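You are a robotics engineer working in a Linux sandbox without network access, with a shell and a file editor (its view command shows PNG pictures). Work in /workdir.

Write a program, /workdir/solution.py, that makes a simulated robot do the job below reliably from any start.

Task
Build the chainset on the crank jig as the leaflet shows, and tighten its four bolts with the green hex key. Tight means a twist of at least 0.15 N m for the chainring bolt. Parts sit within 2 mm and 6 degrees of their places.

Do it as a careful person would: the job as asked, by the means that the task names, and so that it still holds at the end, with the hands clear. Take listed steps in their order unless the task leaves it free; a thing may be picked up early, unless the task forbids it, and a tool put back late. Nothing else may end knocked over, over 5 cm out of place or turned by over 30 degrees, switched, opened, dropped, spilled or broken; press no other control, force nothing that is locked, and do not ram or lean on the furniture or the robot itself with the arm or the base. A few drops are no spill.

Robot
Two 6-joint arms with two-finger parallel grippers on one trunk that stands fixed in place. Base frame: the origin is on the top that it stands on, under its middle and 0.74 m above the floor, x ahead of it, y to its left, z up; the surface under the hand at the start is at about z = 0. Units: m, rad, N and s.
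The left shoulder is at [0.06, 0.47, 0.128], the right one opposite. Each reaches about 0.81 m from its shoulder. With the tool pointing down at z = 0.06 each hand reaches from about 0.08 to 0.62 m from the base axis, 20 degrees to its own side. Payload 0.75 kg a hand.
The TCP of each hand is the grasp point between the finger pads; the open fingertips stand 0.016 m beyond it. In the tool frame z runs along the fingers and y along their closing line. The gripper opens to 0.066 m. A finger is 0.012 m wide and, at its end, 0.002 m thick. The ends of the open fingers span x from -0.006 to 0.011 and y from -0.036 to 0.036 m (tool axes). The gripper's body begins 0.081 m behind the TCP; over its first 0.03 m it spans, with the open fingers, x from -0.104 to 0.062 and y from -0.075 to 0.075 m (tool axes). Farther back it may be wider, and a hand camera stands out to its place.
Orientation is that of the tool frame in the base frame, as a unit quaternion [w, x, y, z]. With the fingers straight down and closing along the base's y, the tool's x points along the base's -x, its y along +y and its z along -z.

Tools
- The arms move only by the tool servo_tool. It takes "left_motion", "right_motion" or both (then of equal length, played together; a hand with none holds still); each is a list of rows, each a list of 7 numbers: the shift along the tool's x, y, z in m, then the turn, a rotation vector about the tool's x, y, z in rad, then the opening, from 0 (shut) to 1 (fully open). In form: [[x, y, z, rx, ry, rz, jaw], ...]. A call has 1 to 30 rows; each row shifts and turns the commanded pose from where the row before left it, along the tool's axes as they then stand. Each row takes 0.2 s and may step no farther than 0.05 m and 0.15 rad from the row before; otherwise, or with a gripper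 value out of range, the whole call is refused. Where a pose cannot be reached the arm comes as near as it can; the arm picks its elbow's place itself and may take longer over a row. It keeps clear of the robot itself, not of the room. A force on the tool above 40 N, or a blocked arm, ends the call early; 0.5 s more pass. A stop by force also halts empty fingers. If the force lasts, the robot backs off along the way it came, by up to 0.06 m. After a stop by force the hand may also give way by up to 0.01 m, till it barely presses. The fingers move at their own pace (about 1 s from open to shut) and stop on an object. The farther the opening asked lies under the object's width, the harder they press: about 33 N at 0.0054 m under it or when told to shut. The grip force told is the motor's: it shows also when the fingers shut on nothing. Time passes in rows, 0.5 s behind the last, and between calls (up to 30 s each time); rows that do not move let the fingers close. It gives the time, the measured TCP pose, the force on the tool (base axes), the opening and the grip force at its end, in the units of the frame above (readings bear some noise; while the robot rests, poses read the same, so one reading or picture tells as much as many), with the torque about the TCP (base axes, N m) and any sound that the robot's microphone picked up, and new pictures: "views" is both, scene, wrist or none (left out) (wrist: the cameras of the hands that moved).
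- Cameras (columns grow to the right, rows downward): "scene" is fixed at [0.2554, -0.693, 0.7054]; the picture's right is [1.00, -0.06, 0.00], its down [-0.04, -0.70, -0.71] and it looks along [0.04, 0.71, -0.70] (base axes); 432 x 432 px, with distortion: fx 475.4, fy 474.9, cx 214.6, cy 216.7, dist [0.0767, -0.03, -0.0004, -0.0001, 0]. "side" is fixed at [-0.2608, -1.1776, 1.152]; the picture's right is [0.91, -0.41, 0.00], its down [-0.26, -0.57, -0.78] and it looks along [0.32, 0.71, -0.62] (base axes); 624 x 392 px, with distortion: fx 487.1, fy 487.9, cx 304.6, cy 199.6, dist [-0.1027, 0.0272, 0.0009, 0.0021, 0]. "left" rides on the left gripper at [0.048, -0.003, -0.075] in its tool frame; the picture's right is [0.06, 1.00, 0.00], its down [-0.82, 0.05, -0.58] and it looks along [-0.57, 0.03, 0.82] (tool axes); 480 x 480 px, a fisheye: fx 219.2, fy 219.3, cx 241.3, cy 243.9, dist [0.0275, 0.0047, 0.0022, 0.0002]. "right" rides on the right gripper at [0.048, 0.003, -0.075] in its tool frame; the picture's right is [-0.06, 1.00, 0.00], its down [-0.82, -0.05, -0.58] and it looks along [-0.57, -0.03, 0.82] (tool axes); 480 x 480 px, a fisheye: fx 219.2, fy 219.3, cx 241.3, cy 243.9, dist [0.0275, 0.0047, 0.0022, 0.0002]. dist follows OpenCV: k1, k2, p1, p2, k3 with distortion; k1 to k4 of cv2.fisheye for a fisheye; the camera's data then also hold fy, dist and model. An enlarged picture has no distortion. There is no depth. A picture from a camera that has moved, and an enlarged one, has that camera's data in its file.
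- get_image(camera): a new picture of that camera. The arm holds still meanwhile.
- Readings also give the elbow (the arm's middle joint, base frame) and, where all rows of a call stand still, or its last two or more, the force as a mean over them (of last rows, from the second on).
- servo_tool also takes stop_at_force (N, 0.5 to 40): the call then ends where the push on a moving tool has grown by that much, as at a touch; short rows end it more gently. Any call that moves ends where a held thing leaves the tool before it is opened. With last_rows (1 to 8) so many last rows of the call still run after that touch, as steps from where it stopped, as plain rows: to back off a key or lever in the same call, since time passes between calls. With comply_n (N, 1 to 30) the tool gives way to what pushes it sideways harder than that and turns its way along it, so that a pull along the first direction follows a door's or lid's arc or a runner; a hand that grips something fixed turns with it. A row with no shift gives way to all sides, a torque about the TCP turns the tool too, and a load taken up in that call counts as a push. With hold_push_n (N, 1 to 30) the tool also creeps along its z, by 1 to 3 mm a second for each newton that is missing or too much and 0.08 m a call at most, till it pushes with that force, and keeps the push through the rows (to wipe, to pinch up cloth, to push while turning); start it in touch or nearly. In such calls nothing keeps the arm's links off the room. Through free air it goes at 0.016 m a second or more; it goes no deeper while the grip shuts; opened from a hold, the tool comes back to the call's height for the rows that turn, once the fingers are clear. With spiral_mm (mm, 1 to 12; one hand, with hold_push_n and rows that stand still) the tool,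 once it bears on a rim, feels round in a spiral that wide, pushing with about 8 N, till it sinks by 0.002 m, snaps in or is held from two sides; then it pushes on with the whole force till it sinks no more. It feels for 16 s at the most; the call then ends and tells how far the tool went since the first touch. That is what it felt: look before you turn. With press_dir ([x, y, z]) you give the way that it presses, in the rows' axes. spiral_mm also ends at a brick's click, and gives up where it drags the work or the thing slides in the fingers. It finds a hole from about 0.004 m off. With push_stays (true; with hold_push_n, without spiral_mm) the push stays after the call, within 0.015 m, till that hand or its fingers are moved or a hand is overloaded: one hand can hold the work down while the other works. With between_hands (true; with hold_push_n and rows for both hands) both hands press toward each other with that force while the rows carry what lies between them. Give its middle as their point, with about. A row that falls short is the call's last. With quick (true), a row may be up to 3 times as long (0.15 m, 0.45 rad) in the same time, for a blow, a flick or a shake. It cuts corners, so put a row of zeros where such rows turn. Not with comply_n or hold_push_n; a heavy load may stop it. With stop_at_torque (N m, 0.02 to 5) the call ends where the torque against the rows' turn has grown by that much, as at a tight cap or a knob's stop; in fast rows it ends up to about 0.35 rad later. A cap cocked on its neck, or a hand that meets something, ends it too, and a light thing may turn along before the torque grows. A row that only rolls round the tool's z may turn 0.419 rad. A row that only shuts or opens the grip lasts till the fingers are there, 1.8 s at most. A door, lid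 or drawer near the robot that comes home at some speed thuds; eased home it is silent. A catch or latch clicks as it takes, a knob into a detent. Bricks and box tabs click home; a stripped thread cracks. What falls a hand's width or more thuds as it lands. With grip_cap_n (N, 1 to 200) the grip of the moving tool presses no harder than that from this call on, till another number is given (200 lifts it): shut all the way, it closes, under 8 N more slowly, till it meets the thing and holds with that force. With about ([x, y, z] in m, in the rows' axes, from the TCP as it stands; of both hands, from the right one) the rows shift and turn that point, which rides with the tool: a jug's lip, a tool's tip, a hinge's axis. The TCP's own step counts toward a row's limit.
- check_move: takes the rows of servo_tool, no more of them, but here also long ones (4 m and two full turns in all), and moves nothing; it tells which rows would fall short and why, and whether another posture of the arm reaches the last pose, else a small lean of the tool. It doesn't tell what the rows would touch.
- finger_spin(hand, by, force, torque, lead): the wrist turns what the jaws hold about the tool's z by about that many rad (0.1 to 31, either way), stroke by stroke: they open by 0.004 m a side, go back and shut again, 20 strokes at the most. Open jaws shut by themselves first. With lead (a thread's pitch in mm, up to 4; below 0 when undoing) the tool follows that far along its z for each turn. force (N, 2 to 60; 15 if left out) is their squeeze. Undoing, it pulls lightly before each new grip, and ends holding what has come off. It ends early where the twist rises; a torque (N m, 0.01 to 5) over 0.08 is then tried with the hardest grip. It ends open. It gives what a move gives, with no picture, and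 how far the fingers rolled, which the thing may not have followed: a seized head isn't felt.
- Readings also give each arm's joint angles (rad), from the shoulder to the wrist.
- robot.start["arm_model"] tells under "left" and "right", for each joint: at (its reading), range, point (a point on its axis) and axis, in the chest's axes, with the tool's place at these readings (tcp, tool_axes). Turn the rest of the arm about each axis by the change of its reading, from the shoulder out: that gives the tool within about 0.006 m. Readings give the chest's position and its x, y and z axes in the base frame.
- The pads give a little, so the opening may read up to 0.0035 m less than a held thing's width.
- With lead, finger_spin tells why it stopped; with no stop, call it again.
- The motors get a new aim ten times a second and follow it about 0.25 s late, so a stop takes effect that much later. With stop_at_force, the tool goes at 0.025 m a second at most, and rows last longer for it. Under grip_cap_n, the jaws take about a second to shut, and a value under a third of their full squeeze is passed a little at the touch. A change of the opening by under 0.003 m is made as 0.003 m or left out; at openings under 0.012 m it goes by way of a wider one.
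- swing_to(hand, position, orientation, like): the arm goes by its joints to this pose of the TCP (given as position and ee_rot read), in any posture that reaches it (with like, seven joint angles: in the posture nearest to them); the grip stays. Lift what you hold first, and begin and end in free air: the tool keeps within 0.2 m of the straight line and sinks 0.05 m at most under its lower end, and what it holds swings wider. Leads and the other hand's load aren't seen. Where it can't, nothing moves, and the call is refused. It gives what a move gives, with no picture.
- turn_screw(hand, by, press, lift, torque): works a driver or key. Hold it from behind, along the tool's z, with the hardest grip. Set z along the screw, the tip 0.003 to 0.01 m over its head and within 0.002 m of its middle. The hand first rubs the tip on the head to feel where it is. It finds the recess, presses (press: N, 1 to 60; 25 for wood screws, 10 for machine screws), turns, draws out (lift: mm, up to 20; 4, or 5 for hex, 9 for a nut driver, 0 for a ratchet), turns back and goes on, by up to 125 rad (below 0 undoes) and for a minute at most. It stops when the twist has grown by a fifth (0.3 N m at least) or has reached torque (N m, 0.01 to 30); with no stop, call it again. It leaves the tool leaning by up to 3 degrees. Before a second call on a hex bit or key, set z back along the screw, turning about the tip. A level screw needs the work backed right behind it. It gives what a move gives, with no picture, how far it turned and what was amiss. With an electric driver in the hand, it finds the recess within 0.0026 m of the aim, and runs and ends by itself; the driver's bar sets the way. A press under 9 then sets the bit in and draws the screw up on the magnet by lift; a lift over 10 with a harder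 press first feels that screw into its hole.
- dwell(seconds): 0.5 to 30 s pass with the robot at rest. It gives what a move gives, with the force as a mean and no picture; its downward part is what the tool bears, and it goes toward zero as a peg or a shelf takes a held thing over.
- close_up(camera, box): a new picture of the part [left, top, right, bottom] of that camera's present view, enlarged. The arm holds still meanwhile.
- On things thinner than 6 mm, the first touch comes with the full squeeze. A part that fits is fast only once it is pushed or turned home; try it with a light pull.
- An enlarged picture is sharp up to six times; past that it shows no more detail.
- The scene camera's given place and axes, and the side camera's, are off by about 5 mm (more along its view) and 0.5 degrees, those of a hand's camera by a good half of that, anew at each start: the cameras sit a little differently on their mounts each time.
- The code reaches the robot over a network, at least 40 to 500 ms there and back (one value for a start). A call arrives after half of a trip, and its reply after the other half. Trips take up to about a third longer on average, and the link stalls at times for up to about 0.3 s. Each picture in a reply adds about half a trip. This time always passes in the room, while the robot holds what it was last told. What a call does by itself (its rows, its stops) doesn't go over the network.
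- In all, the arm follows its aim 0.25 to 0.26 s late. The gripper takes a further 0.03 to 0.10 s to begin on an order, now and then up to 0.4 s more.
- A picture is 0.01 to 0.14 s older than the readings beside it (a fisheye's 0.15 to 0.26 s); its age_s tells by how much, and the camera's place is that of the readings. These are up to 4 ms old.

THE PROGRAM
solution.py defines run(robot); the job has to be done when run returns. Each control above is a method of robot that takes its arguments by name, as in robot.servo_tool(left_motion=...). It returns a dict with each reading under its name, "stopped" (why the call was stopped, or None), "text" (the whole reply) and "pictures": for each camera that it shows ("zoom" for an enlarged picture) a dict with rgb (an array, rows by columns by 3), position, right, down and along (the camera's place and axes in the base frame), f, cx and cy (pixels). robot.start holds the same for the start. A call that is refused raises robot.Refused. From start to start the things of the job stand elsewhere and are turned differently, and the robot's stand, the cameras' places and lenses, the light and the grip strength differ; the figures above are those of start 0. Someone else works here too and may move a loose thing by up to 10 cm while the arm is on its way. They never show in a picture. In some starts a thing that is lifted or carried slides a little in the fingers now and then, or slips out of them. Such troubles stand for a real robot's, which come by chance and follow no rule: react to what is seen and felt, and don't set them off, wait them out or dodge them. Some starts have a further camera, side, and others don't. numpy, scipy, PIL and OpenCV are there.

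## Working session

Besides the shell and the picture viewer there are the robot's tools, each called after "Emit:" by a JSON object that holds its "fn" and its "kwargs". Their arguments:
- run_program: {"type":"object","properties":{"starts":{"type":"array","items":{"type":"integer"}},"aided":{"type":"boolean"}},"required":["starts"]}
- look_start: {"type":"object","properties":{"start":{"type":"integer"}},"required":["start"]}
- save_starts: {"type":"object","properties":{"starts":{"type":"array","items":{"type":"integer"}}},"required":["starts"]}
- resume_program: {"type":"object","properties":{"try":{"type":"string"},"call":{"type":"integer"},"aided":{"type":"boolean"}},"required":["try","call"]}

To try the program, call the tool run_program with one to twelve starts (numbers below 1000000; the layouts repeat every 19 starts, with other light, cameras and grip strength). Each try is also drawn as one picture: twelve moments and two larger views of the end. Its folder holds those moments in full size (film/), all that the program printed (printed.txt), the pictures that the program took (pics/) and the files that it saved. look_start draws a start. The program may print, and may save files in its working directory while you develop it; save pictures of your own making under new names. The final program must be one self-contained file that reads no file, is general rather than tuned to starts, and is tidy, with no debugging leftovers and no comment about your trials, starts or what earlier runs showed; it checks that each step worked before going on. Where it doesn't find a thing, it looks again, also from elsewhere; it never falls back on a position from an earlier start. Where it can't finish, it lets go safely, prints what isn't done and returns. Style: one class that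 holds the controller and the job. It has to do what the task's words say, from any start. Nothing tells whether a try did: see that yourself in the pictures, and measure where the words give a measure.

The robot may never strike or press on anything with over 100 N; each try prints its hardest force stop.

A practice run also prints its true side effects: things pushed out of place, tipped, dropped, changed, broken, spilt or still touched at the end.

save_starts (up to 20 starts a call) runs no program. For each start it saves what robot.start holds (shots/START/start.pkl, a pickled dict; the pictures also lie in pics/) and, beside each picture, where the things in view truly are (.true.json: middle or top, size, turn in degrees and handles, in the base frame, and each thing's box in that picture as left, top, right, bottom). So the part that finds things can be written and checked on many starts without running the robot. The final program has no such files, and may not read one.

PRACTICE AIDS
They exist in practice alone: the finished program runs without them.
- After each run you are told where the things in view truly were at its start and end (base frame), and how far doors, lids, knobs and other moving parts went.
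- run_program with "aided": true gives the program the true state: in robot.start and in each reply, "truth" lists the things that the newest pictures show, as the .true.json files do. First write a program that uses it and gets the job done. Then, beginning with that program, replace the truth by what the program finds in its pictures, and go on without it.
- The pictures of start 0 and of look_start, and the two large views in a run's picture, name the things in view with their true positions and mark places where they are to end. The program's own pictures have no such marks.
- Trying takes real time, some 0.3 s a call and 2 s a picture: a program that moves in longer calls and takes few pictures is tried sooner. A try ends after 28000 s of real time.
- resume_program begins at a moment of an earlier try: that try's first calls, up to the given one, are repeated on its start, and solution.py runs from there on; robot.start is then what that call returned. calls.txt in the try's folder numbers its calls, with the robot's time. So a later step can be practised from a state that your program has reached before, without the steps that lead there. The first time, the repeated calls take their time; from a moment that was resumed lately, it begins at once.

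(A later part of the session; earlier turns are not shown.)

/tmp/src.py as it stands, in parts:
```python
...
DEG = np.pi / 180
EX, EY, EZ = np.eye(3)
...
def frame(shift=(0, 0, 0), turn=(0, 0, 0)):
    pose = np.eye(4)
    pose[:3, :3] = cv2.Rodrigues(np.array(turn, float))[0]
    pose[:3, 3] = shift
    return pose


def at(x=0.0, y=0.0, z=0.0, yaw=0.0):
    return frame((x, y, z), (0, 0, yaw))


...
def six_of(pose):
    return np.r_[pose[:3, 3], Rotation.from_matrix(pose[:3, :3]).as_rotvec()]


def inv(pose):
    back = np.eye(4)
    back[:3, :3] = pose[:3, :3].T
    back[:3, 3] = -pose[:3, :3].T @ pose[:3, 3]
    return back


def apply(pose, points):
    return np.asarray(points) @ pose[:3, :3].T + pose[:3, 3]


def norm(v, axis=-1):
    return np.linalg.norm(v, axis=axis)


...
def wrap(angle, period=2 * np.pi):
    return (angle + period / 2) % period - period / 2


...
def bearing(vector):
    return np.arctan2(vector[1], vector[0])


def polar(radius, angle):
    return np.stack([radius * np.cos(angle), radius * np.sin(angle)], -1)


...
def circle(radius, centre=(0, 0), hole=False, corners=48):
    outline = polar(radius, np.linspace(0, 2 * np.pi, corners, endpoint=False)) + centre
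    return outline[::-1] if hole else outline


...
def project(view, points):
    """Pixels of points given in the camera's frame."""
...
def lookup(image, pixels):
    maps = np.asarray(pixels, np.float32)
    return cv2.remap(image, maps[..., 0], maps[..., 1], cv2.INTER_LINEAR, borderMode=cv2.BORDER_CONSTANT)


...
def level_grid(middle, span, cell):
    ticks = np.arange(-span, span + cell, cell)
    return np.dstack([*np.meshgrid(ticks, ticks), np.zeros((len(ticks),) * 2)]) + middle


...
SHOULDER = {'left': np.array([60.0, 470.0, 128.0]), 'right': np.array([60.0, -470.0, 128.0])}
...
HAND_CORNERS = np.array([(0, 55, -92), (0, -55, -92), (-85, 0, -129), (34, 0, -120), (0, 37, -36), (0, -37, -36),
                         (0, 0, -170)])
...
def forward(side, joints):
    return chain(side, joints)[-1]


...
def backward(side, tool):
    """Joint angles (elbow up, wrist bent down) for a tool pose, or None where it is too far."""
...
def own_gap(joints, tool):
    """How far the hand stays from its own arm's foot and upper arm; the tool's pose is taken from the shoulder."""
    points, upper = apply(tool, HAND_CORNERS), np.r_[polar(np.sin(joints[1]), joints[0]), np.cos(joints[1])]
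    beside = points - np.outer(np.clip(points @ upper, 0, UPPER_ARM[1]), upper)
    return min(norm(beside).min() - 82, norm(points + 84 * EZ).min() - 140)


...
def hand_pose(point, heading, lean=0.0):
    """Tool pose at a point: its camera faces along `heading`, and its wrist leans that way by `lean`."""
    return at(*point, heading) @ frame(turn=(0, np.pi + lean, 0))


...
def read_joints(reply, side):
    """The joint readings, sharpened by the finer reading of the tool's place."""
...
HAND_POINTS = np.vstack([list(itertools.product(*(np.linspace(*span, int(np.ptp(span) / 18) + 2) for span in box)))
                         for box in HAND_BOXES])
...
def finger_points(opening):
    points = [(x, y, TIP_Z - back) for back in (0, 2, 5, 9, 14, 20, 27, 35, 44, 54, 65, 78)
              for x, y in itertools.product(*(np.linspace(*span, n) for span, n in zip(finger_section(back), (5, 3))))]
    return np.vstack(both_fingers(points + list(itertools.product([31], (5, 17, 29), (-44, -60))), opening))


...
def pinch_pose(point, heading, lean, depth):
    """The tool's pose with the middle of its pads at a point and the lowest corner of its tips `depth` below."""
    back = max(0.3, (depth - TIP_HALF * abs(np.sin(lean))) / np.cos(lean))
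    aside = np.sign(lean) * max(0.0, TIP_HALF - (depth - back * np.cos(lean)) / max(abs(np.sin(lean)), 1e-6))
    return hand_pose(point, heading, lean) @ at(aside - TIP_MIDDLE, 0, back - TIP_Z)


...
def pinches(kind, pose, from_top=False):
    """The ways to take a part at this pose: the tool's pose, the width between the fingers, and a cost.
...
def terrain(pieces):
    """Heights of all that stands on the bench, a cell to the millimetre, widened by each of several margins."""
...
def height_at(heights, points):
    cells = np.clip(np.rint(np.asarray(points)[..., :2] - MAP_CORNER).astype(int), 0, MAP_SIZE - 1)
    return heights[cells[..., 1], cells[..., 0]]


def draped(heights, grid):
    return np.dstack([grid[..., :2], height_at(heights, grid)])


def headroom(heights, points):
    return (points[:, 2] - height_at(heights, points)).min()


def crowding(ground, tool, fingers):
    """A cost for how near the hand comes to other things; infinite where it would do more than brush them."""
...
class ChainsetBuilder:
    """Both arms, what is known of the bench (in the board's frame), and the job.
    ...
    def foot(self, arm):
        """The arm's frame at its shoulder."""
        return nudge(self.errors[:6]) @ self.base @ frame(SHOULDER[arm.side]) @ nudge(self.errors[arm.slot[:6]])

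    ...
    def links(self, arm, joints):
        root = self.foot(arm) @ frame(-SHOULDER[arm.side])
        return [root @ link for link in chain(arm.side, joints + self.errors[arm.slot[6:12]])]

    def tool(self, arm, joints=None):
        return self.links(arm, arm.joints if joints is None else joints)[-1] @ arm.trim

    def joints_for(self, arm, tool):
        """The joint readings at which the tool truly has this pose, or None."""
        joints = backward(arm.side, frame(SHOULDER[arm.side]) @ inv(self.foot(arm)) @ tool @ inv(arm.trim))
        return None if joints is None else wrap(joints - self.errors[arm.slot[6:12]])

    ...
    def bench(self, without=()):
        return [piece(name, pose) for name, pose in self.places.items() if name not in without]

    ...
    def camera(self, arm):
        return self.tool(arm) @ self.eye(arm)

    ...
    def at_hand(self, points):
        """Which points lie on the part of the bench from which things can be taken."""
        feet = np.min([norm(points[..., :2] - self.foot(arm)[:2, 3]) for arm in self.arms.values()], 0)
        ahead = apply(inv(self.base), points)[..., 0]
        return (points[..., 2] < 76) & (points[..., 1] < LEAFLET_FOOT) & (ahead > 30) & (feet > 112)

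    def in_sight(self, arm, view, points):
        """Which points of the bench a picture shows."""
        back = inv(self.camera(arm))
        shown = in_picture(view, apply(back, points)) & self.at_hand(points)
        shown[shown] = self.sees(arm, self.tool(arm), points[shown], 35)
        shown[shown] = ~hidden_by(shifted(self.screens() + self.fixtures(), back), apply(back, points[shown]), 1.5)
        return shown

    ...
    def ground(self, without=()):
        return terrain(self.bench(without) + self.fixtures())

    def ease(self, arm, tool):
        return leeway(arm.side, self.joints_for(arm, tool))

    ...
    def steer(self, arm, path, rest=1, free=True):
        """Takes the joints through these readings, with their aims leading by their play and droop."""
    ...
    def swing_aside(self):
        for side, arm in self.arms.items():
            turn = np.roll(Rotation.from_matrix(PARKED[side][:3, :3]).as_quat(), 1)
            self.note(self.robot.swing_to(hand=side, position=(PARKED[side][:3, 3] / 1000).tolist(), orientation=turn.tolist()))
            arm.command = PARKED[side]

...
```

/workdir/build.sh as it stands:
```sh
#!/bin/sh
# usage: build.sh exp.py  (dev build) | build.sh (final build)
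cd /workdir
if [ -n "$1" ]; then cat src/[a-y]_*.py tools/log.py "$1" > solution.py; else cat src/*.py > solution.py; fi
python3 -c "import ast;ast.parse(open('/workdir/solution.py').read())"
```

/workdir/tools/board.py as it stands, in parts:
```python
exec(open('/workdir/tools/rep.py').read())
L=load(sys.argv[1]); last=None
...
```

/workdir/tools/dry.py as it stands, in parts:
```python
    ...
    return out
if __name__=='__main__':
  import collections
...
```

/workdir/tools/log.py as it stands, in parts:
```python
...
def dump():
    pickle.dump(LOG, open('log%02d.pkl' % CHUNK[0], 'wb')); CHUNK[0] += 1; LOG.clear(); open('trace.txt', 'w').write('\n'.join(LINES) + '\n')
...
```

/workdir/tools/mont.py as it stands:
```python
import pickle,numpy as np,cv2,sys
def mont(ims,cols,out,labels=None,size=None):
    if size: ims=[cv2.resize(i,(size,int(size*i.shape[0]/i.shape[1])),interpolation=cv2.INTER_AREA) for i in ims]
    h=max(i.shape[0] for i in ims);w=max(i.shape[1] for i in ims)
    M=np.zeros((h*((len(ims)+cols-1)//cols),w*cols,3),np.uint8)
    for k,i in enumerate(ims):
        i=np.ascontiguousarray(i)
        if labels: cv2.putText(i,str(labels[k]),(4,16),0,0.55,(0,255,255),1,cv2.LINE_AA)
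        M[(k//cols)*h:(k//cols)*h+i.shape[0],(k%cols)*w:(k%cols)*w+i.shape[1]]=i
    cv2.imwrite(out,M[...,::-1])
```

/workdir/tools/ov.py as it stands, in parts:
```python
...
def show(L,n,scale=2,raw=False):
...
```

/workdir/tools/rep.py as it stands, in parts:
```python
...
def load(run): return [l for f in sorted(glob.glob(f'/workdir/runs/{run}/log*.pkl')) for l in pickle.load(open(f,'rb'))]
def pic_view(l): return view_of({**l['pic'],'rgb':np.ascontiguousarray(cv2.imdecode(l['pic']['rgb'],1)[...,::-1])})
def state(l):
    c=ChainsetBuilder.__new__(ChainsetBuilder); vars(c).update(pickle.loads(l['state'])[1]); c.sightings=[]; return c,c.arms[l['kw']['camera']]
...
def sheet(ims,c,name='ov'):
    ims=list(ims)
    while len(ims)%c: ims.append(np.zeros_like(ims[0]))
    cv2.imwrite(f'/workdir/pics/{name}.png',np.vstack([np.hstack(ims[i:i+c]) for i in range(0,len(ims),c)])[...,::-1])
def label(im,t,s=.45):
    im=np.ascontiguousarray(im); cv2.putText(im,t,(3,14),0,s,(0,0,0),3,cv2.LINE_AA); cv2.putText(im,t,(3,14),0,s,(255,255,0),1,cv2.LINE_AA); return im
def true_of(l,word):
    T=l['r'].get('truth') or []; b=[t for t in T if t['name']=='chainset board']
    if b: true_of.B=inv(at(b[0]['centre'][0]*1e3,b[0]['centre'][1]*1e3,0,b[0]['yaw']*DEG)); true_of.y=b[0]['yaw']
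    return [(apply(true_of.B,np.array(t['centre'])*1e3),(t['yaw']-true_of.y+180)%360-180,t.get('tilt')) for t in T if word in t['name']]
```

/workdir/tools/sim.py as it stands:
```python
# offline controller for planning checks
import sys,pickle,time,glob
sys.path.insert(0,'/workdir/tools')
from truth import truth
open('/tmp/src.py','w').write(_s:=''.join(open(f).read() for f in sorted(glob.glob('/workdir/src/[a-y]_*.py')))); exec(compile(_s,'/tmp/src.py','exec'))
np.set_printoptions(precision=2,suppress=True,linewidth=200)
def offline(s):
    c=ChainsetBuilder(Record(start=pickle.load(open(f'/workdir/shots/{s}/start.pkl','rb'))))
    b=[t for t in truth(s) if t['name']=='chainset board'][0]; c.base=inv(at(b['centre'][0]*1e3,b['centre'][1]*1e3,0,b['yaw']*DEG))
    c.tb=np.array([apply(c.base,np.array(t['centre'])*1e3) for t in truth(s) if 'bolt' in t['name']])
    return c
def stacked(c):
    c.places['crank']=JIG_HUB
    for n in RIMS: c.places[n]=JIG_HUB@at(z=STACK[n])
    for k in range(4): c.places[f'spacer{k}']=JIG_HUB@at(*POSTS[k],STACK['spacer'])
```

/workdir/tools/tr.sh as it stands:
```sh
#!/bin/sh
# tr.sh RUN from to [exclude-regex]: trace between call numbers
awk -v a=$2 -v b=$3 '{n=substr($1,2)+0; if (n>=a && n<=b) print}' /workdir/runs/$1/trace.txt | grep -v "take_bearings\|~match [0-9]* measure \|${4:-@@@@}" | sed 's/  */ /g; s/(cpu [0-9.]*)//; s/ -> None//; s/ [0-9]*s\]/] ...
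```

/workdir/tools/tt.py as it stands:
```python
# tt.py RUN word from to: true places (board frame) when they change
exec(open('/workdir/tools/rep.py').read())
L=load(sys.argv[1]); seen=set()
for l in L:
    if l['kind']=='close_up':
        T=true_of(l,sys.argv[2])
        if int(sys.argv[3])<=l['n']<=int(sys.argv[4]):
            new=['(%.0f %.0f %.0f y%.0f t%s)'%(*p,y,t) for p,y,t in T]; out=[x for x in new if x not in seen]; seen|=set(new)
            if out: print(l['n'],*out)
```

```bash
cd /workdir && export OMP_NUM_THREADS=1; tools/tr.sh 029_start10 560 600 "~match\|measure" | grep -v "0\.[012][0-9])" | cut -c1-170; python3 tools/tt.py 029_start10 bolt 0 820 | tail -4; python3 tools/ov.py 029_start10 568 568r
```

```text
[560] twist 4.06 torque 0.03 roll 1.31 <-7.7 -102.0 90.8 y127 t179.4>
[561] jaw left 22 -> 22.20 F 0.00
[562] twist -4.06 torque 0.00 roll -2.73 <-8.6 -101.5 88.1 y-1 t179.5>
[563] check_height left bolt3 -> (0.91 0.60) 
[564] =start_bolt True
[564] CHECKPOINT 16 starting bolt1
[564] >start_bolt bolt1
[564] plan bolt1 ((<-61.9 -48.1 69.0 y0 t0.0> 0) ..36) 4 
[564] plan bolt1 ((<-61.9 -48.1 69.0 y0 t0.0> 0) ..972) -> pick(right bolt1 cost 0.26 w13 gap5.0 tool<378.3 -165.2 17.0 y-15 t150.0>) 
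[564] >take bolt1 pick(right bolt1 cost 0.26 w13 gap5.0 tool<378.3 -165.2 17.0 y-15 t150.0>)
[566] travel left <-355.2 57.2 220.4 y-87 t179.9> 
[567] travel right <378.3 -165.2 59.0 y-15 t150.0> 
[568] MISHAP bolt1 is no longer where it was in take
[568] >recover
[571] >start_bolt bolt1
[571] >search (bolt1)
[572] travel right <332.3 -133.2 199.5 y-23 t174.3> 
[572] hover [ 368. -152. 12.] 280 0 -> right 
[577] travel right <355.8 -111.9 199.5 y-79 t174.3> 
[577] hover [ 360. -152. 12.] 280 1 -> right 
[580] identify right pic580 bolt1 [372.8 75.82 5. ] 10 -> (<350.6 57.8 18.7 y0 t88.3> 0.31) 
[582] travel right <300.7 -155.4 199.5 y34 t174.3> 
[582] hover [ 336. -136. 12.] 280 -1 -> right 
[584] travel right <315.3 74.6 199.5 y-54 t174.3> 
[584] hover [336. 40. 12.] 280 0 -> right 
[587] travel right <510.9 1.9 199.5 y-135 t174.3> 
[587] hover [480. -24. 0.] 280 1 -> right 
[593] identify right pic593 bolt1 [ 618.02 -140.89 5. ] 10 -> (<624.3 -144.8 8.2 y-87 t90.5> 0.30) 
[594] identify right pic594 bolt1 [735.88 41.78 5. ] 10 -> (<714.7 46.9 6.7 y-2 t90.0> 0.32) 
[596] travel right <262.8 -166.8 199.5 y39 t174.3> 
[596] hover [ 296. -144. 12.] 280 -1 -> right 
[599] travel right <435.9 58.6 241.4 y-87 t179.9> 
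[600] travel left <-38.9 -41.2 200.4 y-150 t174.3> 
[600] hover [-72. -64. 25.5] 280 0 -> left 
556 (-9 -102 72 y-105 t0) (-8 -49 72 y-10 t0)
563 (-9 -102 71 y37 t0)
568 (363 -231 6 y4 t71)
573 (363 -231 6 y4 t72)
```

```bash
cd /workdir && export OMP_NUM_THREADS=1; grep "identify" runs/029_start10/trace.txt | awk '$NF+0>=0' | grep " 0\.\(3[89]\|[4-9][0-9]\))" | sed 's/  */ /g' | cut -c1-140 | head -14; python3 tools/tt.py 029_start10 bolt 0 820 | grep "(3[0-9][0-9] -"; cat > /tmp/a.py <<'EOF'
exec(open('/workdir/tools/ov.py').read().split("if __name__")[0])
L=load('029_start10'); ims=[]
for n in (568,573,578,583):
    l=[l for l in L if l['kind']=='close_up' and l['n']==n][0]; c,arm=state(l); v=pic_view(l); im=show(L,n,1.2,True)
    u=project(v,apply(inv(c.camera(arm)),(363,-231,6)))*1.2; cv2.circle(im,tuple(u.astype(int)),18,(255,0,0),1); ims.append(im)
print([c.foot(a)[:3,3] for a in c.arms.values()], c.at_hand(np.array([363,-231,0.])), height_at(c.ground()[0],np.array([363,-231,0.])))
sheet(ims,2)
EOF
python3 /tmp/a.py
```

```text
[22 60s] identify right pic22 bolt0 [121.76 2.34 17. ] 10 -> (<118.3 12.0 18.3 y-74 t89.9> 0.61) (cpu 0.5)
[23 60s] identify right pic23 bolt0 [84.96 2.34 17. ] 10 -> (<77.7 7.9 18.4 y-45 t90.0> 0.58) (cpu 0.5)
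[29 70s] identify right pic29 bolt0 [121.36 1.42 18.35] 12 -> (<118.6 11.6 18.0 y-74 t89.8> 0.52) (cpu 0.6)
[31 73s] identify right pic31 bolt2 [85.44 0.11 18.4 ] 12 -> (<78.1 7.4 17.7 y-45 t89.2> 0.51) (cpu 0.5)
[52 110s] identify right pic52 bolt3 [ 389.03 -166.79 5. ] 10 -> (<373.5 -164.5 7.6 y-14 t89.4> 0.54) (cpu 0.6)
[53 110s] identify right pic53 bolt3 [ 366.93 -243.41 5. ] 10 -> (<375.2 -231.4 8.3 y-126 t89.2> 0.59) (cpu 0.6)
[59 119s] identify right pic59 bolt3 [ 368.67 -240.25 8.47] 12 -> (<375.3 -232.4 8.7 y-126 t88.5> 0.47) (cpu 0.7)
[61 123s] identify right pic61 bolt1 [ 384.19 -167.2 7.74] 12 -> (<373.6 -163.9 7.5 y-15 t89.3> 0.49) (cpu 0.6)
[128 223s] identify right pic128 big [216. 72. 12.] 150 -> (<230.0 75.9 24.9 y0 t1.1> 0.41) (cpu 1.1)
[130 227s] identify right pic130 big [229.97 75.9 26.42] 50 -> (<230.0 75.8 24.8 y90 t0.6> 0.49) (cpu 0.9)
[149 256s] identify right pic149 big [152. 72. 12.] 150 -> (<203.6 82.2 25.2 y-10 t0.8> 0.45) (cpu 1.2)
[151 260s] identify right pic151 big [203.57 82.23 26.66] 50 -> (<203.8 82.2 24.8 y80 t0.6> 0.44) (cpu 0.9)
[310 507s] identify right pic310 bolt0 [121.72 1.03 18. ] 7.50 -> (<118.9 12.0 19.1 y-73 t88.6> 0.55) (cpu 0.4)
[312 509s] identify right pic312 bolt0 [122.1 1.44 19.35] 1.75 -> (<119.0 12.0 18.8 y-73 t88.2> 0.50) (cpu 0.4)
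4 (383 -167 7 y165 t90) (370 -239 6 y-36 t89) (122 2 18 y-165 t90) (85 1 18 y-136 t90)
487 (371 -241 30 y-36 t90)
568 (363 -231 6 y4 t71)
573 (363 -231 6 y4 t72)
[array([-419.35, -266.86,  128.2 ]), array([ 521.63, -216.99,  129.39])] True 0.0
```

View /workdir/pics/ov.png

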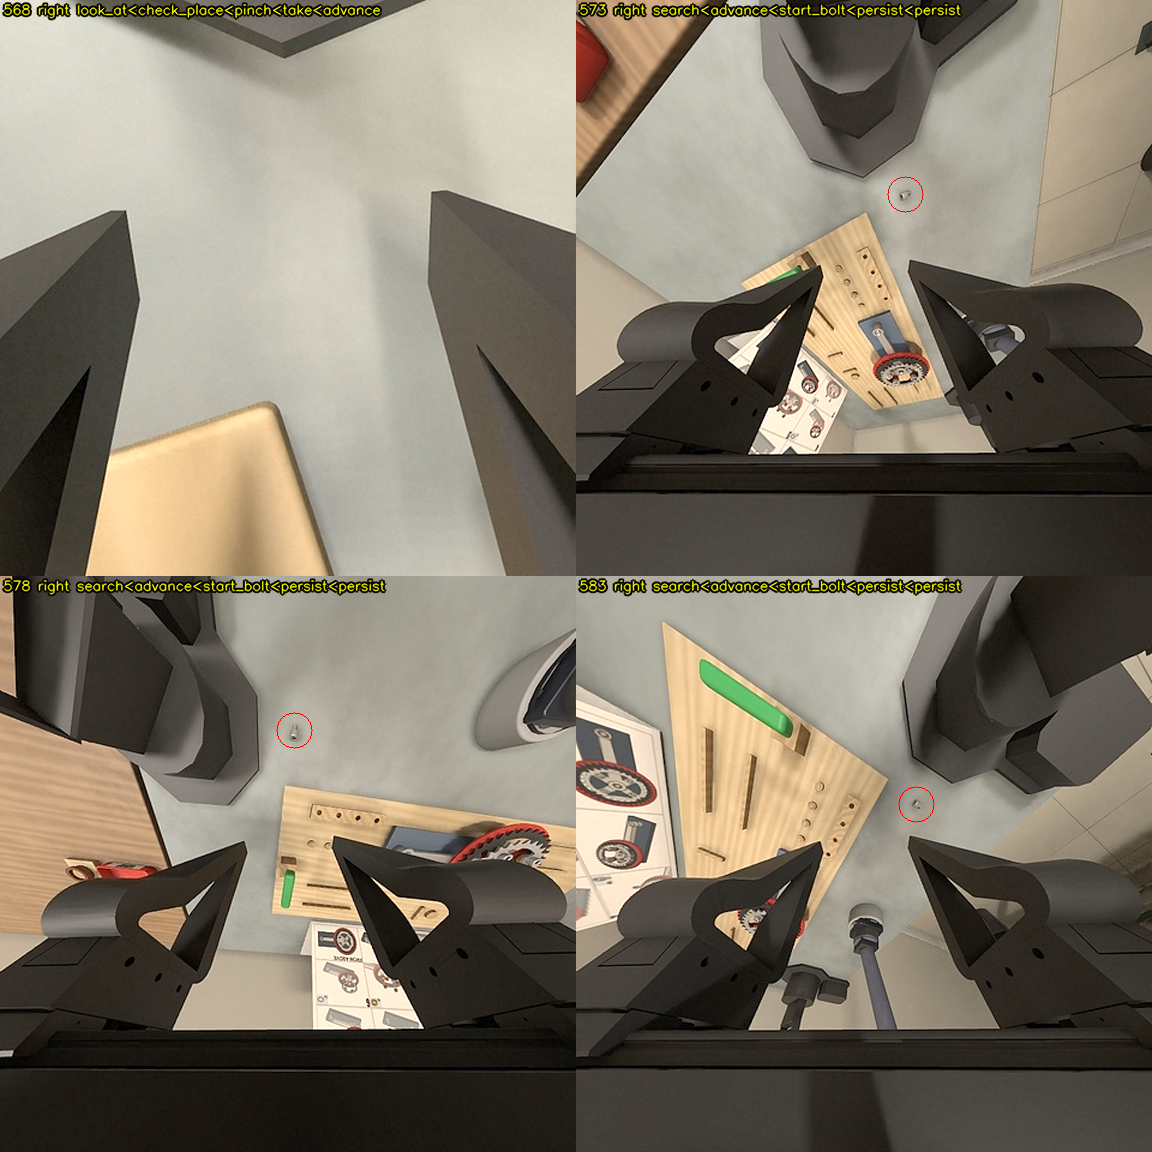

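```bash
cd /workdir && export OMP_NUM_THREADS=1; cat > /tmp/s1.py <<'EOF'
exec(open('/workdir/tools/rep.py').read())
import os
half=int(sys.argv[1])
for d in sorted(glob.glob('/workdir/runs/02[569]*'))[half::2]:
    run=os.path.basename(d); L=load(run); out=[]
    for l in L:
        if l['kind']!='close_up': continue
        T=true_of(l,'bolt')
        if l['by'].startswith('photo<search') and l['kw']['box'][2]-l['kw']['box'][0]>230 and len(out)<16:
            c,arm=state(l); v=pic_view(l); m=[m['m'] for m in L if m['kind']=='match' and m['n']==l['n'] and 'take_bearings' in m['by']][0]
            if m['score']>=.3 and m['count']>=40: arm.trim=inv(c.links(arm,arm.joints)[-1])@c.camera(arm)@inv(m['motion'])@inv(c.eye(arm))
            eye=c.camera(arm); ray=eye[:3,:3]@np.r_[(v.size/2-v.centre)/v.f,1]; spot=eye[:3,3]-ray*(eye[2,3]-12)/ray[2]
            grid=draped(terrain(c.bench())[0],level_grid(spot,260,1.5)); shown=c.in_sight(arm,v,grid)
            cells=[]
            for p,y,t in T:
                r=eye[:3,3]-p; q=p-6*r/r[2]; rc=np.rint((q[:2]-grid[0,0,:2])/1.5).astype(int)[::-1]
                if (rc>=0).all() and (rc<len(grid)).all() and shown[tuple(rc)]: cells.append((rc,norm(r),p))
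            out.append(dict(run=run,n=l['n'],rgb=v.rgb,px=project(v,apply(inv(eye),grid)).astype(np.float32),h=grid[...,2].astype(np.float32),shown=shown,cells=cells))
    pickle.dump(out,open(f'/tmp/wide_{run}.pkl','wb'))
EOF
(python3 /tmp/s1.py 0 & python3 /tmp/s1.py 1; wait); ls /tmp/wide_* | wc -l; du -ch /tmp/wide_* | tail -1
cat > /tmp/s2.py <<'EOF'
exec(open('/workdir/tools/rep.py').read())
W=[o for f in sorted(glob.glob('/tmp/wide_*.pkl')) for o in pickle.load(open(f,'rb')) if o['cells']]
def project(v,px): return px
def evaluate(tag,f,show=False):
    ranks=[]; n=[]; miss=[]
    for o in W:
        tops=f(Record(rgb=o['rgb']),o['px'],o['h'],o['shown']); n.append(min(len(tops),6))
        for rc,d,p in o['cells']:
            k=[i for i,t in enumerate(tops) if norm(t-rc)<7]; others=[i for i,t in enumerate(tops) if any(norm(t-c[0])<7 for c in o['cells'])]
            r=k[0]-sum(i<k[0] for i in others) if k else 99; ranks.append((r,d))
            if r>3 and d<360: miss.append((o,rc,r))
    R=np.array(ranks); near=R[:,1]<360
    print(tag,len(R),near.sum(),'near: rank0 %.3f <=1 %.3f <=3 %.3f | far <=3 %.3f | looks %.1f'%(*[(R[near,0]<=k).mean() for k in (0,1,3)],(R[~near,0]<=3).mean(),np.mean(n)),flush=True)
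    if show: sheet([label(cv2.resize(cv2.getRectSubPix(o['rgb'],(60,60),tuple(map(float,o['px'][tuple(rc)]))),(160,160),interpolation=cv2.INTER_CUBIC),'%s %d r%d'%(o['run'][1:].replace('start',''),o['n'],r)) for o,rc,r in miss[:40]],8)
if __name__=='__main__': evaluate('old',specks,True)
EOF
python3 /tmp/s2.py
```

```text
30
374M	total
old 258 220 near: rank0 0.500 <=1 0.505 <=3 0.532 | far <=3 0.605 | looks 5.6
```

View /workdir/pics/ov.png

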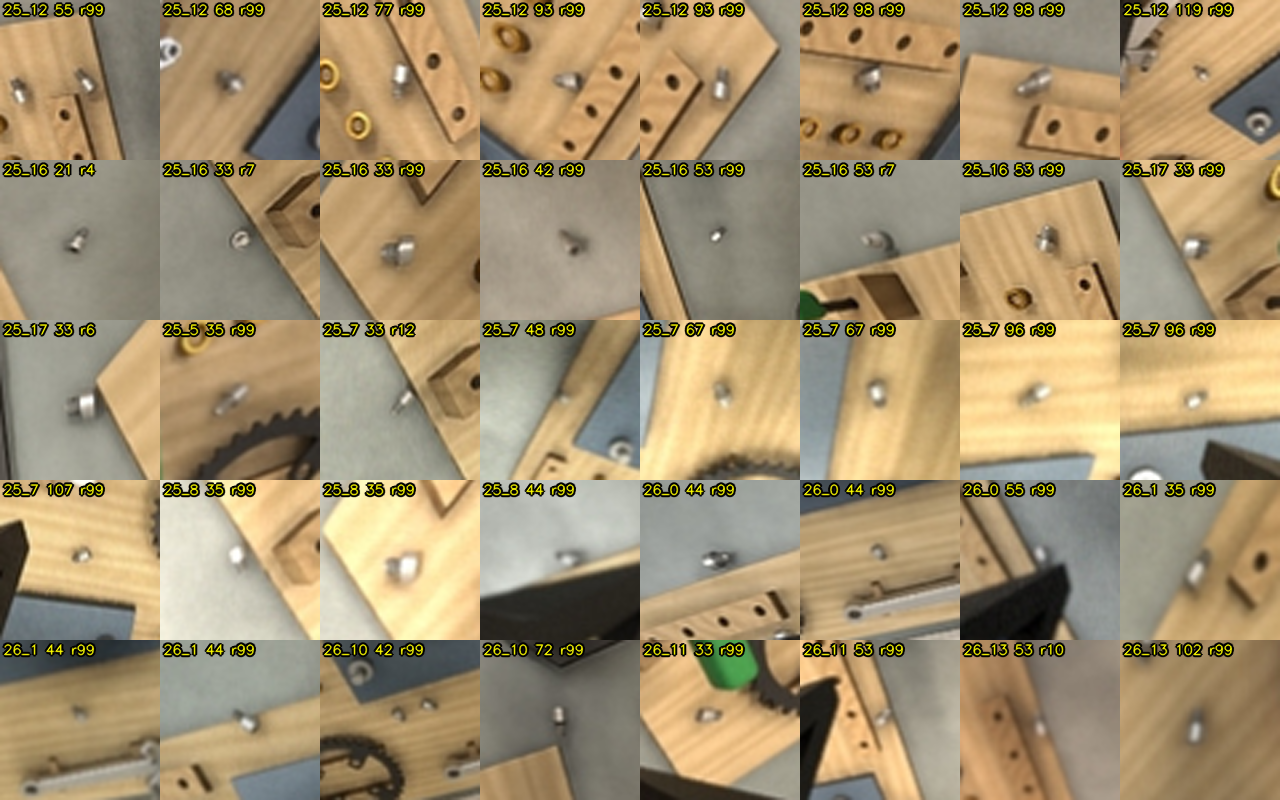

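```bash
cd /workdir && export OMP_NUM_THREADS=1; sed -i 's/and shown\[tuple(rc)\]: cells/and shown[tuple(rc)] and all(norm(apply(c.places[b],MIDDLES["bolt"])-p)>8 for b in BOLTS if b in c.places): cells/' /tmp/s1.py; (python3 /tmp/s1.py 0 & python3 /tmp/s1.py 1; wait)
cat > /tmp/s3.py <<'EOF'
exec(open('/tmp/s2.py').read().split("if __name__")[0])
def make(fine=.03,thr=.14,ring=1.0,corner=True,wide=10):
  def f(view, seen, heights, shown):
    colours = np.log(lookup(cv2.GaussianBlur(view.rgb.astype(np.float32), (0, 0), 1), project(view, seen)) + 12)
    scores = np.zeros(heights.shape, np.float32)
    east, north = (cv2.Scharr(colours.mean(2), cv2.CV_32F, *order, scale=1 / 32) for order in ((1, 0), (0, 1)))
    for level in np.unique(heights[shown]):
        own = cv2.erode((shown & (heights == level)).astype(np.float32), np.ones((3, 3)), iterations=2)
        if own.sum() < 150:
            continue
        def around(values, weights, width):
            blurred = cv2.GaussianBlur(np.dstack([values, np.ones_like(own)]) * weights[..., None], (0, 0), width)
            return blurred[..., :-1] / (blurred[..., -1:] + 1e-5)
        a,b,c=around(np.dstack([east**2+north**2,east**2-north**2,2*east*north]),own,2).transpose(2,0,1)
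        rough=np.maximum(a-corner*np.hypot(b,c),0)/fine**2
        odd = np.zeros_like(own)
        for _ in range(2):
            change = colours - around(colours, own * (1.02 - odd) ** 2, 7)
            light = change.mean(2)
            odd = (norm(change - light[..., None]) / 0.06) ** 2 + np.where(light > 0, light / 0.15, light / 0.6) ** 2+rough
            odd = own * odd / (1 + odd)
        scores += own * (odd - ring*around(odd, own, wide)[..., 0])
    scores = cv2.GaussianBlur(scores, (0, 0), 2.5)
    tops = np.argwhere((scores == cv2.dilate(scores, np.ones((15, 15)))) & (scores > thr))
    return sorted(tops, key=lambda top: -scores[top[0], top[1]])
  return f
if __name__=='__main__':
  if sys.argv[1]=='0':
    evaluate('old',specks)
    for k in (dict(fine=.04),dict(fine=.025),dict(fine=.015),dict(fine=.025,ring=1.6)): evaluate(str(k),make(**k),True)
  else:
    for k in (dict(fine=.04,ring=1.6),dict(fine=.025,ring=2.2),dict(fine=.015,ring=1.6),dict(fine=.025,ring=1.6,wide=14),dict(fine=.025,ring=2.2,wide=14)): evaluate(str(k),make(**k))
EOF
(python3 /tmp/s3.py 0 >/tmp/o1.txt & python3 /tmp/s3.py 1 > /tmp/o2.txt; wait); cat /tmp/o1.txt /tmp/o2.txt
```

```text
old 165 141 near: rank0 0.780 <=1 0.787 <=3 0.830 | far <=3 0.958 | looks 5.6
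{'fine': 0.04} 165 141 near: rank0 0.943 <=1 0.965 <=3 0.965 | far <=3 1.000 | looks 5.7
{'fine': 0.025} 165 141 near: rank0 0.943 <=1 0.950 <=3 0.965 | far <=3 1.000 | looks 5.9
{'fine': 0.015} 165 141 near: rank0 0.837 <=1 0.872 <=3 0.915 | far <=3 0.875 | looks 6.0
{'fine': 0.025, 'ring': 1.6} 165 141 near: rank0 0.759 <=1 0.801 <=3 0.837 | far <=3 0.958 | looks 4.3
{'fine': 0.04, 'ring': 1.6} 165 141 near: rank0 0.887 <=1 0.894 <=3 0.936 | far <=3 0.958 | looks 4.2
{'fine': 0.025, 'ring': 2.2} 165 141 near: rank0 0.411 <=1 0.433 <=3 0.433 | far <=3 0.625 | looks 0.9
{'fine': 0.015, 'ring': 1.6} 165 141 near: rank0 0.504 <=1 0.582 <=3 0.631 | far <=3 0.833 | looks 4.5
{'fine': 0.025, 'ring': 1.6, 'wide': 14} 165 141 near: rank0 0.865 <=1 0.929 <=3 0.950 | far <=3 1.000 | looks 5.5
{'fine': 0.025, 'ring': 2.2, 'wide': 14} 165 141 near: rank0 0.709 <=1 0.759 <=3 0.780 | far <=3 0.917 | looks 3.3
```

View /workdir/pics/ov.png

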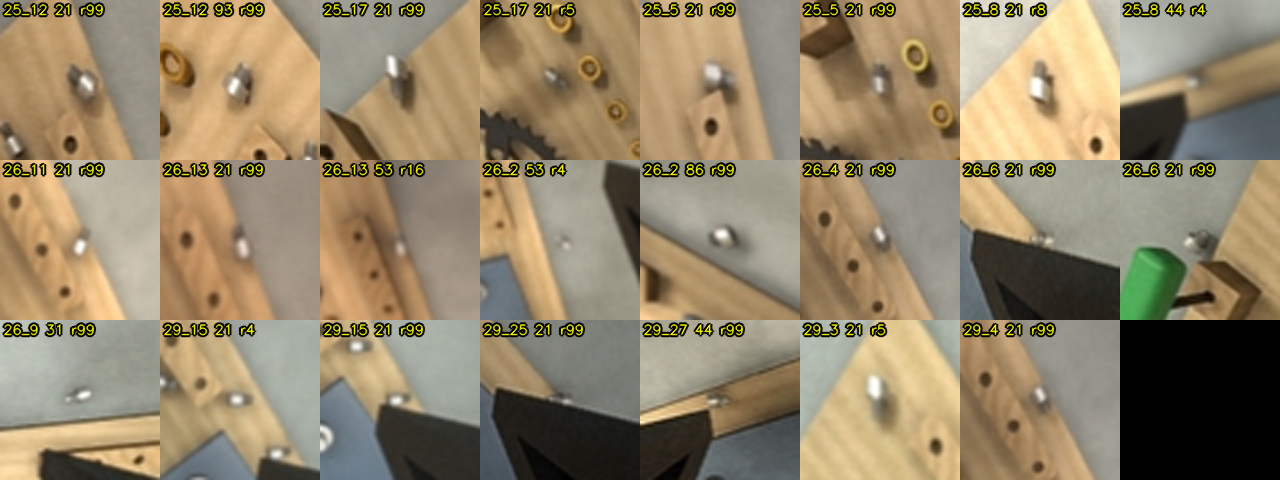

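```bash
cd /workdir && export OMP_NUM_THREADS=1; cat > /tmp/s4.py <<'EOF'
exec(open('/tmp/s3.py').read().rsplit("if __name__",1)[0])
for k in (dict(fine=.055),dict(fine=.04,wide=14),dict(fine=.035,wide=14,ring=1.2)): evaluate(str(k),make(**k))
EOF
python3 /tmp/s4.py > /tmp/o1.txt &
cat > /tmp/a.py <<'EOF'
exec(open('/workdir/tools/rep.py').read())
L=load('029_start14'); l=[l for l in L if l['kind']=='close_up'][-1]; c,_=state(l); arm=c.arms['right']; c.fumbles=[]
name='bolt3'; pose=c.places[name]; g=c.ground([name]); print(pose[:3,3],bearing(pose[:,2])/DEG,c.foot(arm)[:3,3],bearing((c.foot(arm)-pose)[:,3])/DEG)
def gaps(t): 
    out=[]
    for z in (0,20,42,70):
        p=at(z=z)@t; q=c.joints_for(arm,p); out.append(own_gap(q,inv(c.foot(arm))@p) if q is not None else -99)
    return np.array(out)
seen=set()
for t,w,cost in pinches('bolt',pose):
    G=gaps(t); key=(w,round(bearing(t[:,0])/DEG),round(np.arcsin(t[2,0])/DEG))
    if G.min()>-5 and key not in seen:
        seen.add(key); print(key,'cost %.1f'%cost,G.round(),'ease %.2f'%c.ease(arm,t),'body %.0f %.0f'%(headroom(g[10],apply(t,HAND_POINTS)),headroom(g[2],apply(t,HAND_POINTS))),'crowd %.1f'%crowding(g,t,finger_points(w+10)),c.joints_for(arm,t).round(2))
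for l in L:
    if l['kind']=='servo_tool' and l['n'] in (476,480,484,488):
        q=read_joints(l['r'],'right'); t=frame(-SHOULDER['right'])@forward('right',q); P=apply(t,HAND_CORNERS); print(own_gap(q,t),(norm(P+84*EZ)-140).round(), own_gap(q,inv(c.foot(arm))@c.tool(arm,q)))
print(c.errors[arm.slot[:12]])
EOF
python3 /tmp/a.py; wait; cat /tmp/o1.txt
```

```text
[ 393.97 -199.09    6.23] -110.20929446623802 [ 473.07 -303.25  127.46] -52.78505038697722
(13, -86, 37) cost 3.6 [-4. -2.  3. 14.] ease 0.60 body -81 -67 crowd inf [0.39 0.04 2.5  0.26 1.22 0.26]
(13, -86, 45) cost 3.5 [-0.  1.  5. 14.] ease 0.66 body -104 -92 crowd inf [0.37 0.16 2.44 0.27 1.3  0.22]
(13, -86, 54) cost 3.5 [ 5.  5.  8. 16.] ease 0.73 body -130 -120 crowd inf [0.34 0.3  2.37 0.28 1.4  0.19]
(13, 94, -45) cost 2.7 [-5. -3.  2. 13.] ease 0.14 body 6 6 crowd 0.9 [ 0.37  0.14  2.46  0.28  1.32 -2.91]
(18, 160, -45) cost 1.7 [ 6.  8. 12. 23.] ease -0.03 body 7 16 crowd 0.8 [ 0.99  0.15  2.42 -0.12  1.34  3.08]
(18, 160, -38) cost 1.8 [ 1.  3.  8. 19.] ease -0.00 body 19 28 crowd 0.0 [ 0.97  0.05  2.48 -0.11  1.26  3.06]
(18, -20, 30) cost 1.7 [ 0.  2.  8. 19.] ease 0.57 body 14 14 crowd 0.1 [ 0.94 -0.04  2.54 -0.09  1.16 -0.11]
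(18, -20, 37) cost 2.0 [ 5.  7. 12. 22.] ease 0.63 body -4 -4 crowd inf [ 0.97  0.06  2.48 -0.11  1.24 -0.08]
(18, -20, 45) cost 2.5 [11. 11. 15. 25.] ease 0.70 body -25 -25 crowd inf [ 0.99  0.18  2.41 -0.11  1.33 -0.06]
(18, -20, 54) cost 2.5 [16. 16. 19. 27.] ease 0.77 body -48 -48 crowd inf [ 1.    0.31  2.33 -0.12  1.43 -0.04]
(18, 160, -30) cost 2.6 [-3. -0.  6. 18.] ease 0.03 body 31 43 crowd 0.0 [ 0.94 -0.07  2.55 -0.1   1.17  3.02]
25.69883713360531 [ 76.  95. 153.  95.  26.  42. 151.] 23.18212838161574
26.9346784576328 [ 77.  95. 154.  95.  27.  42. 151.] 24.295914268382745
18.322403936780518 [ 65.  85. 147.  80.  18.  35. 138.] 15.612842947709737
23.916220970391123 [ 73.  91. 152.  89.  24.  40. 146.] 21.21502213072671
[-0.69  2.    0.11 -0.    0.    0.    0.02  0.   -0.   -0.05 -0.   -0.06]
{'fine': 0.055} 165 141 near: rank0 0.922 <=1 0.943 <=3 0.965 | far <=3 1.000 | looks 5.6
{'fine': 0.04, 'wide': 14} 165 141 near: rank0 0.957 <=1 0.965 <=3 0.965 | far <=3 1.000 | looks 5.8
{'fine': 0.035, 'wide': 14, 'ring': 1.2} 165 141 near: rank0 0.957 <=1 0.965 <=3 0.965 | far <=3 1.000 | looks 5.8
```

```bash
cd /workdir && ls tools; cat runs/028_start14/solution.py 2>/dev/null | tail -40; ls runs/028_start14
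```

```text
__pycache__
ba.py
ba1.py
base.py
board.py
c_vision_old.py
dev.py
dry.py
ed.py
exp_all.py
exp_draw.py
exp_key.py
exp_screw.py
exp_short.py
exp_stack.py
log.py
models0.py
models1.py
mont.py
ov.py
ov1.py
rep.py
show.py
sim.py
src_ctx5
sv.py
t1.py
t10.py
t11.py
t12.py
t13.py
t14.py
t15.py
t16.py
t17.py
t18.py
t19.py
t2.py
t20.py
t21.py
t3.py
t4.py
t5.py
t6.py
t7.py
t8.py
t9.py
tr.sh
truth.py
tt.py
views0.py
    self.step_no = getattr(self, 'step_no', -1) + 1
    checkpoint(self, '%d %s' % (self.step_no, ([s[0] for s in self.steps()] + ['end'] * 9)[self.step_no])); return _persist(self, step, *args)
ChainsetBuilder.persist = persist
def restore(robot, pattern):
    import glob
    off = lambda state: max(np.abs(a.joints - read_joints(robot.start, h)).max() for h, a in state['arms'].items())
    f, (n, state) = min([(f, pickle.load(open(f, 'rb'))) for f in glob.glob(pattern)], key=lambda t: off(t[1][1]))
    c = ChainsetBuilder.__new__(ChainsetBuilder); vars(c).update(state); c.robot = robot; CALLS[0] = n; say('RESTORED', f, 1e3 * off(state))
    c.note(robot.start); return c
def carry_on(c, count=99):
    first = c.step_no; c.step_no -= 1
    try:
        for s in c.steps()[first:first + count]: c.persist(*s[1:])
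    finally: c.persist(c.stand_clear)
def dump():
    pickle.dump(LOG, open('log%02d.pkl' % CHUNK[0], 'wb')); CHUNK[0] += 1; LOG.clear(); open('trace.txt', 'w').write('\n'.join(LINES) + '\n')
def run(robot):
    t0 = time.time()
    try: body(Spy(robot))
    except Exception: traceback.print_exc(limit=-3); LINES.append(traceback.format_exc())
    dump(); print('real %.0f cpu %.0f mishaps %d' % (time.time() - t0, time.process_time(), sum('MISHAP' in l for l in LINES)))
def body(robot):
    c = ChainsetBuilder(robot); c.swing_aside(); out = []
    arm = c.arms['right']
    for az in (0.73, 1.68, 0.0):
      for heading in range(0, 360, 30):
        pre = hand_pose(np.r_[SHOULDER['right'][:2] + polar(300, 0.5), 260], 0.5 + np.clip(wrap(heading * DEG), -2.6, 2.6))
        q = backward('right', pre); c.steer(arm, list(np.linspace(arm.joints, q, 30)))
        for lean in (-45, -30, -15, 0, 15, 30, 45):
          for jaw in (0.3,) if az != 0.73 else (0.3, 0.9):
            lo, hi, why = 70, 262, ''
            for _ in range(6):
                r = (lo + hi) / 2
                tool = pinch_pose(np.r_[SHOULDER['right'][:2] + polar(r, az), 6.5], az + heading * DEG, lean * DEG, 5)
                step = six_of(inv(arm.command) @ tool)
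                t = robot.robot.check_move(right_motion=[(step * np.repeat([0.001, 1], 3)).tolist() + [jaw]])['text']
                if 'every row' in t: hi = r
                else: lo = r; why = t
            out.append((az, heading, lean, jaw, hi, why))
    pickle.dump(out, open('probe2.pkl', 'wb'))
calls.txt
film
film.png
log00.pkl
pics
printed.txt
probe2.pkl
solution.py
trace.txt
```

```bash
cd /workdir && cat > exp.py <<'EOF'
def body(robot):
    c = ChainsetBuilder(robot); c.swing_aside(); out = []
    arm = c.arms['right']; rng = np.random.default_rng(int(abs(robot.start['left_position'][0]) * 1e5))
    for heading in range(-165, 180, 30):
        pre = hand_pose(np.r_[SHOULDER['right'][:2] + polar(330, 0.7), 200], 0.7 + np.clip(wrap(heading * DEG), -2.6, 2.6))
        q = backward('right', pre); c.steer(arm, list(np.linspace(arm.joints, q, 30)))
        for k in range(16):
            az, h, lean, z = rng.uniform(0.5, 1.2), heading + rng.uniform(-15, 15), rng.uniform(-50, 55), 6.5 + 190 * rng.uniform() ** 2
            pose = lambda r: pinch_pose(np.r_[SHOULDER['right'][:2] + polar(r, az), z], az + h * DEG, lean * DEG, 5)
            row = lambda a, b: (six_of(inv(a) @ b) * np.repeat([0.001, 1], 3)).tolist() + [0.4]
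            lo, hi, why = 50, 306, ''
            for _ in range(7):
                r = (lo + hi) / 2
                t = robot.robot.check_move(right_motion=[row(arm.command, pose(330)), row(pose(330), pose(r))])['text']
                if 'every row' in t: hi = r
                else: lo = r; why = t
            out.append((az, h, lean, z, hi, why))
    pickle.dump(out, open('probe3.pkl', 'wb'))
EOF
./build.sh exp.py
```

```text
(no output)
```

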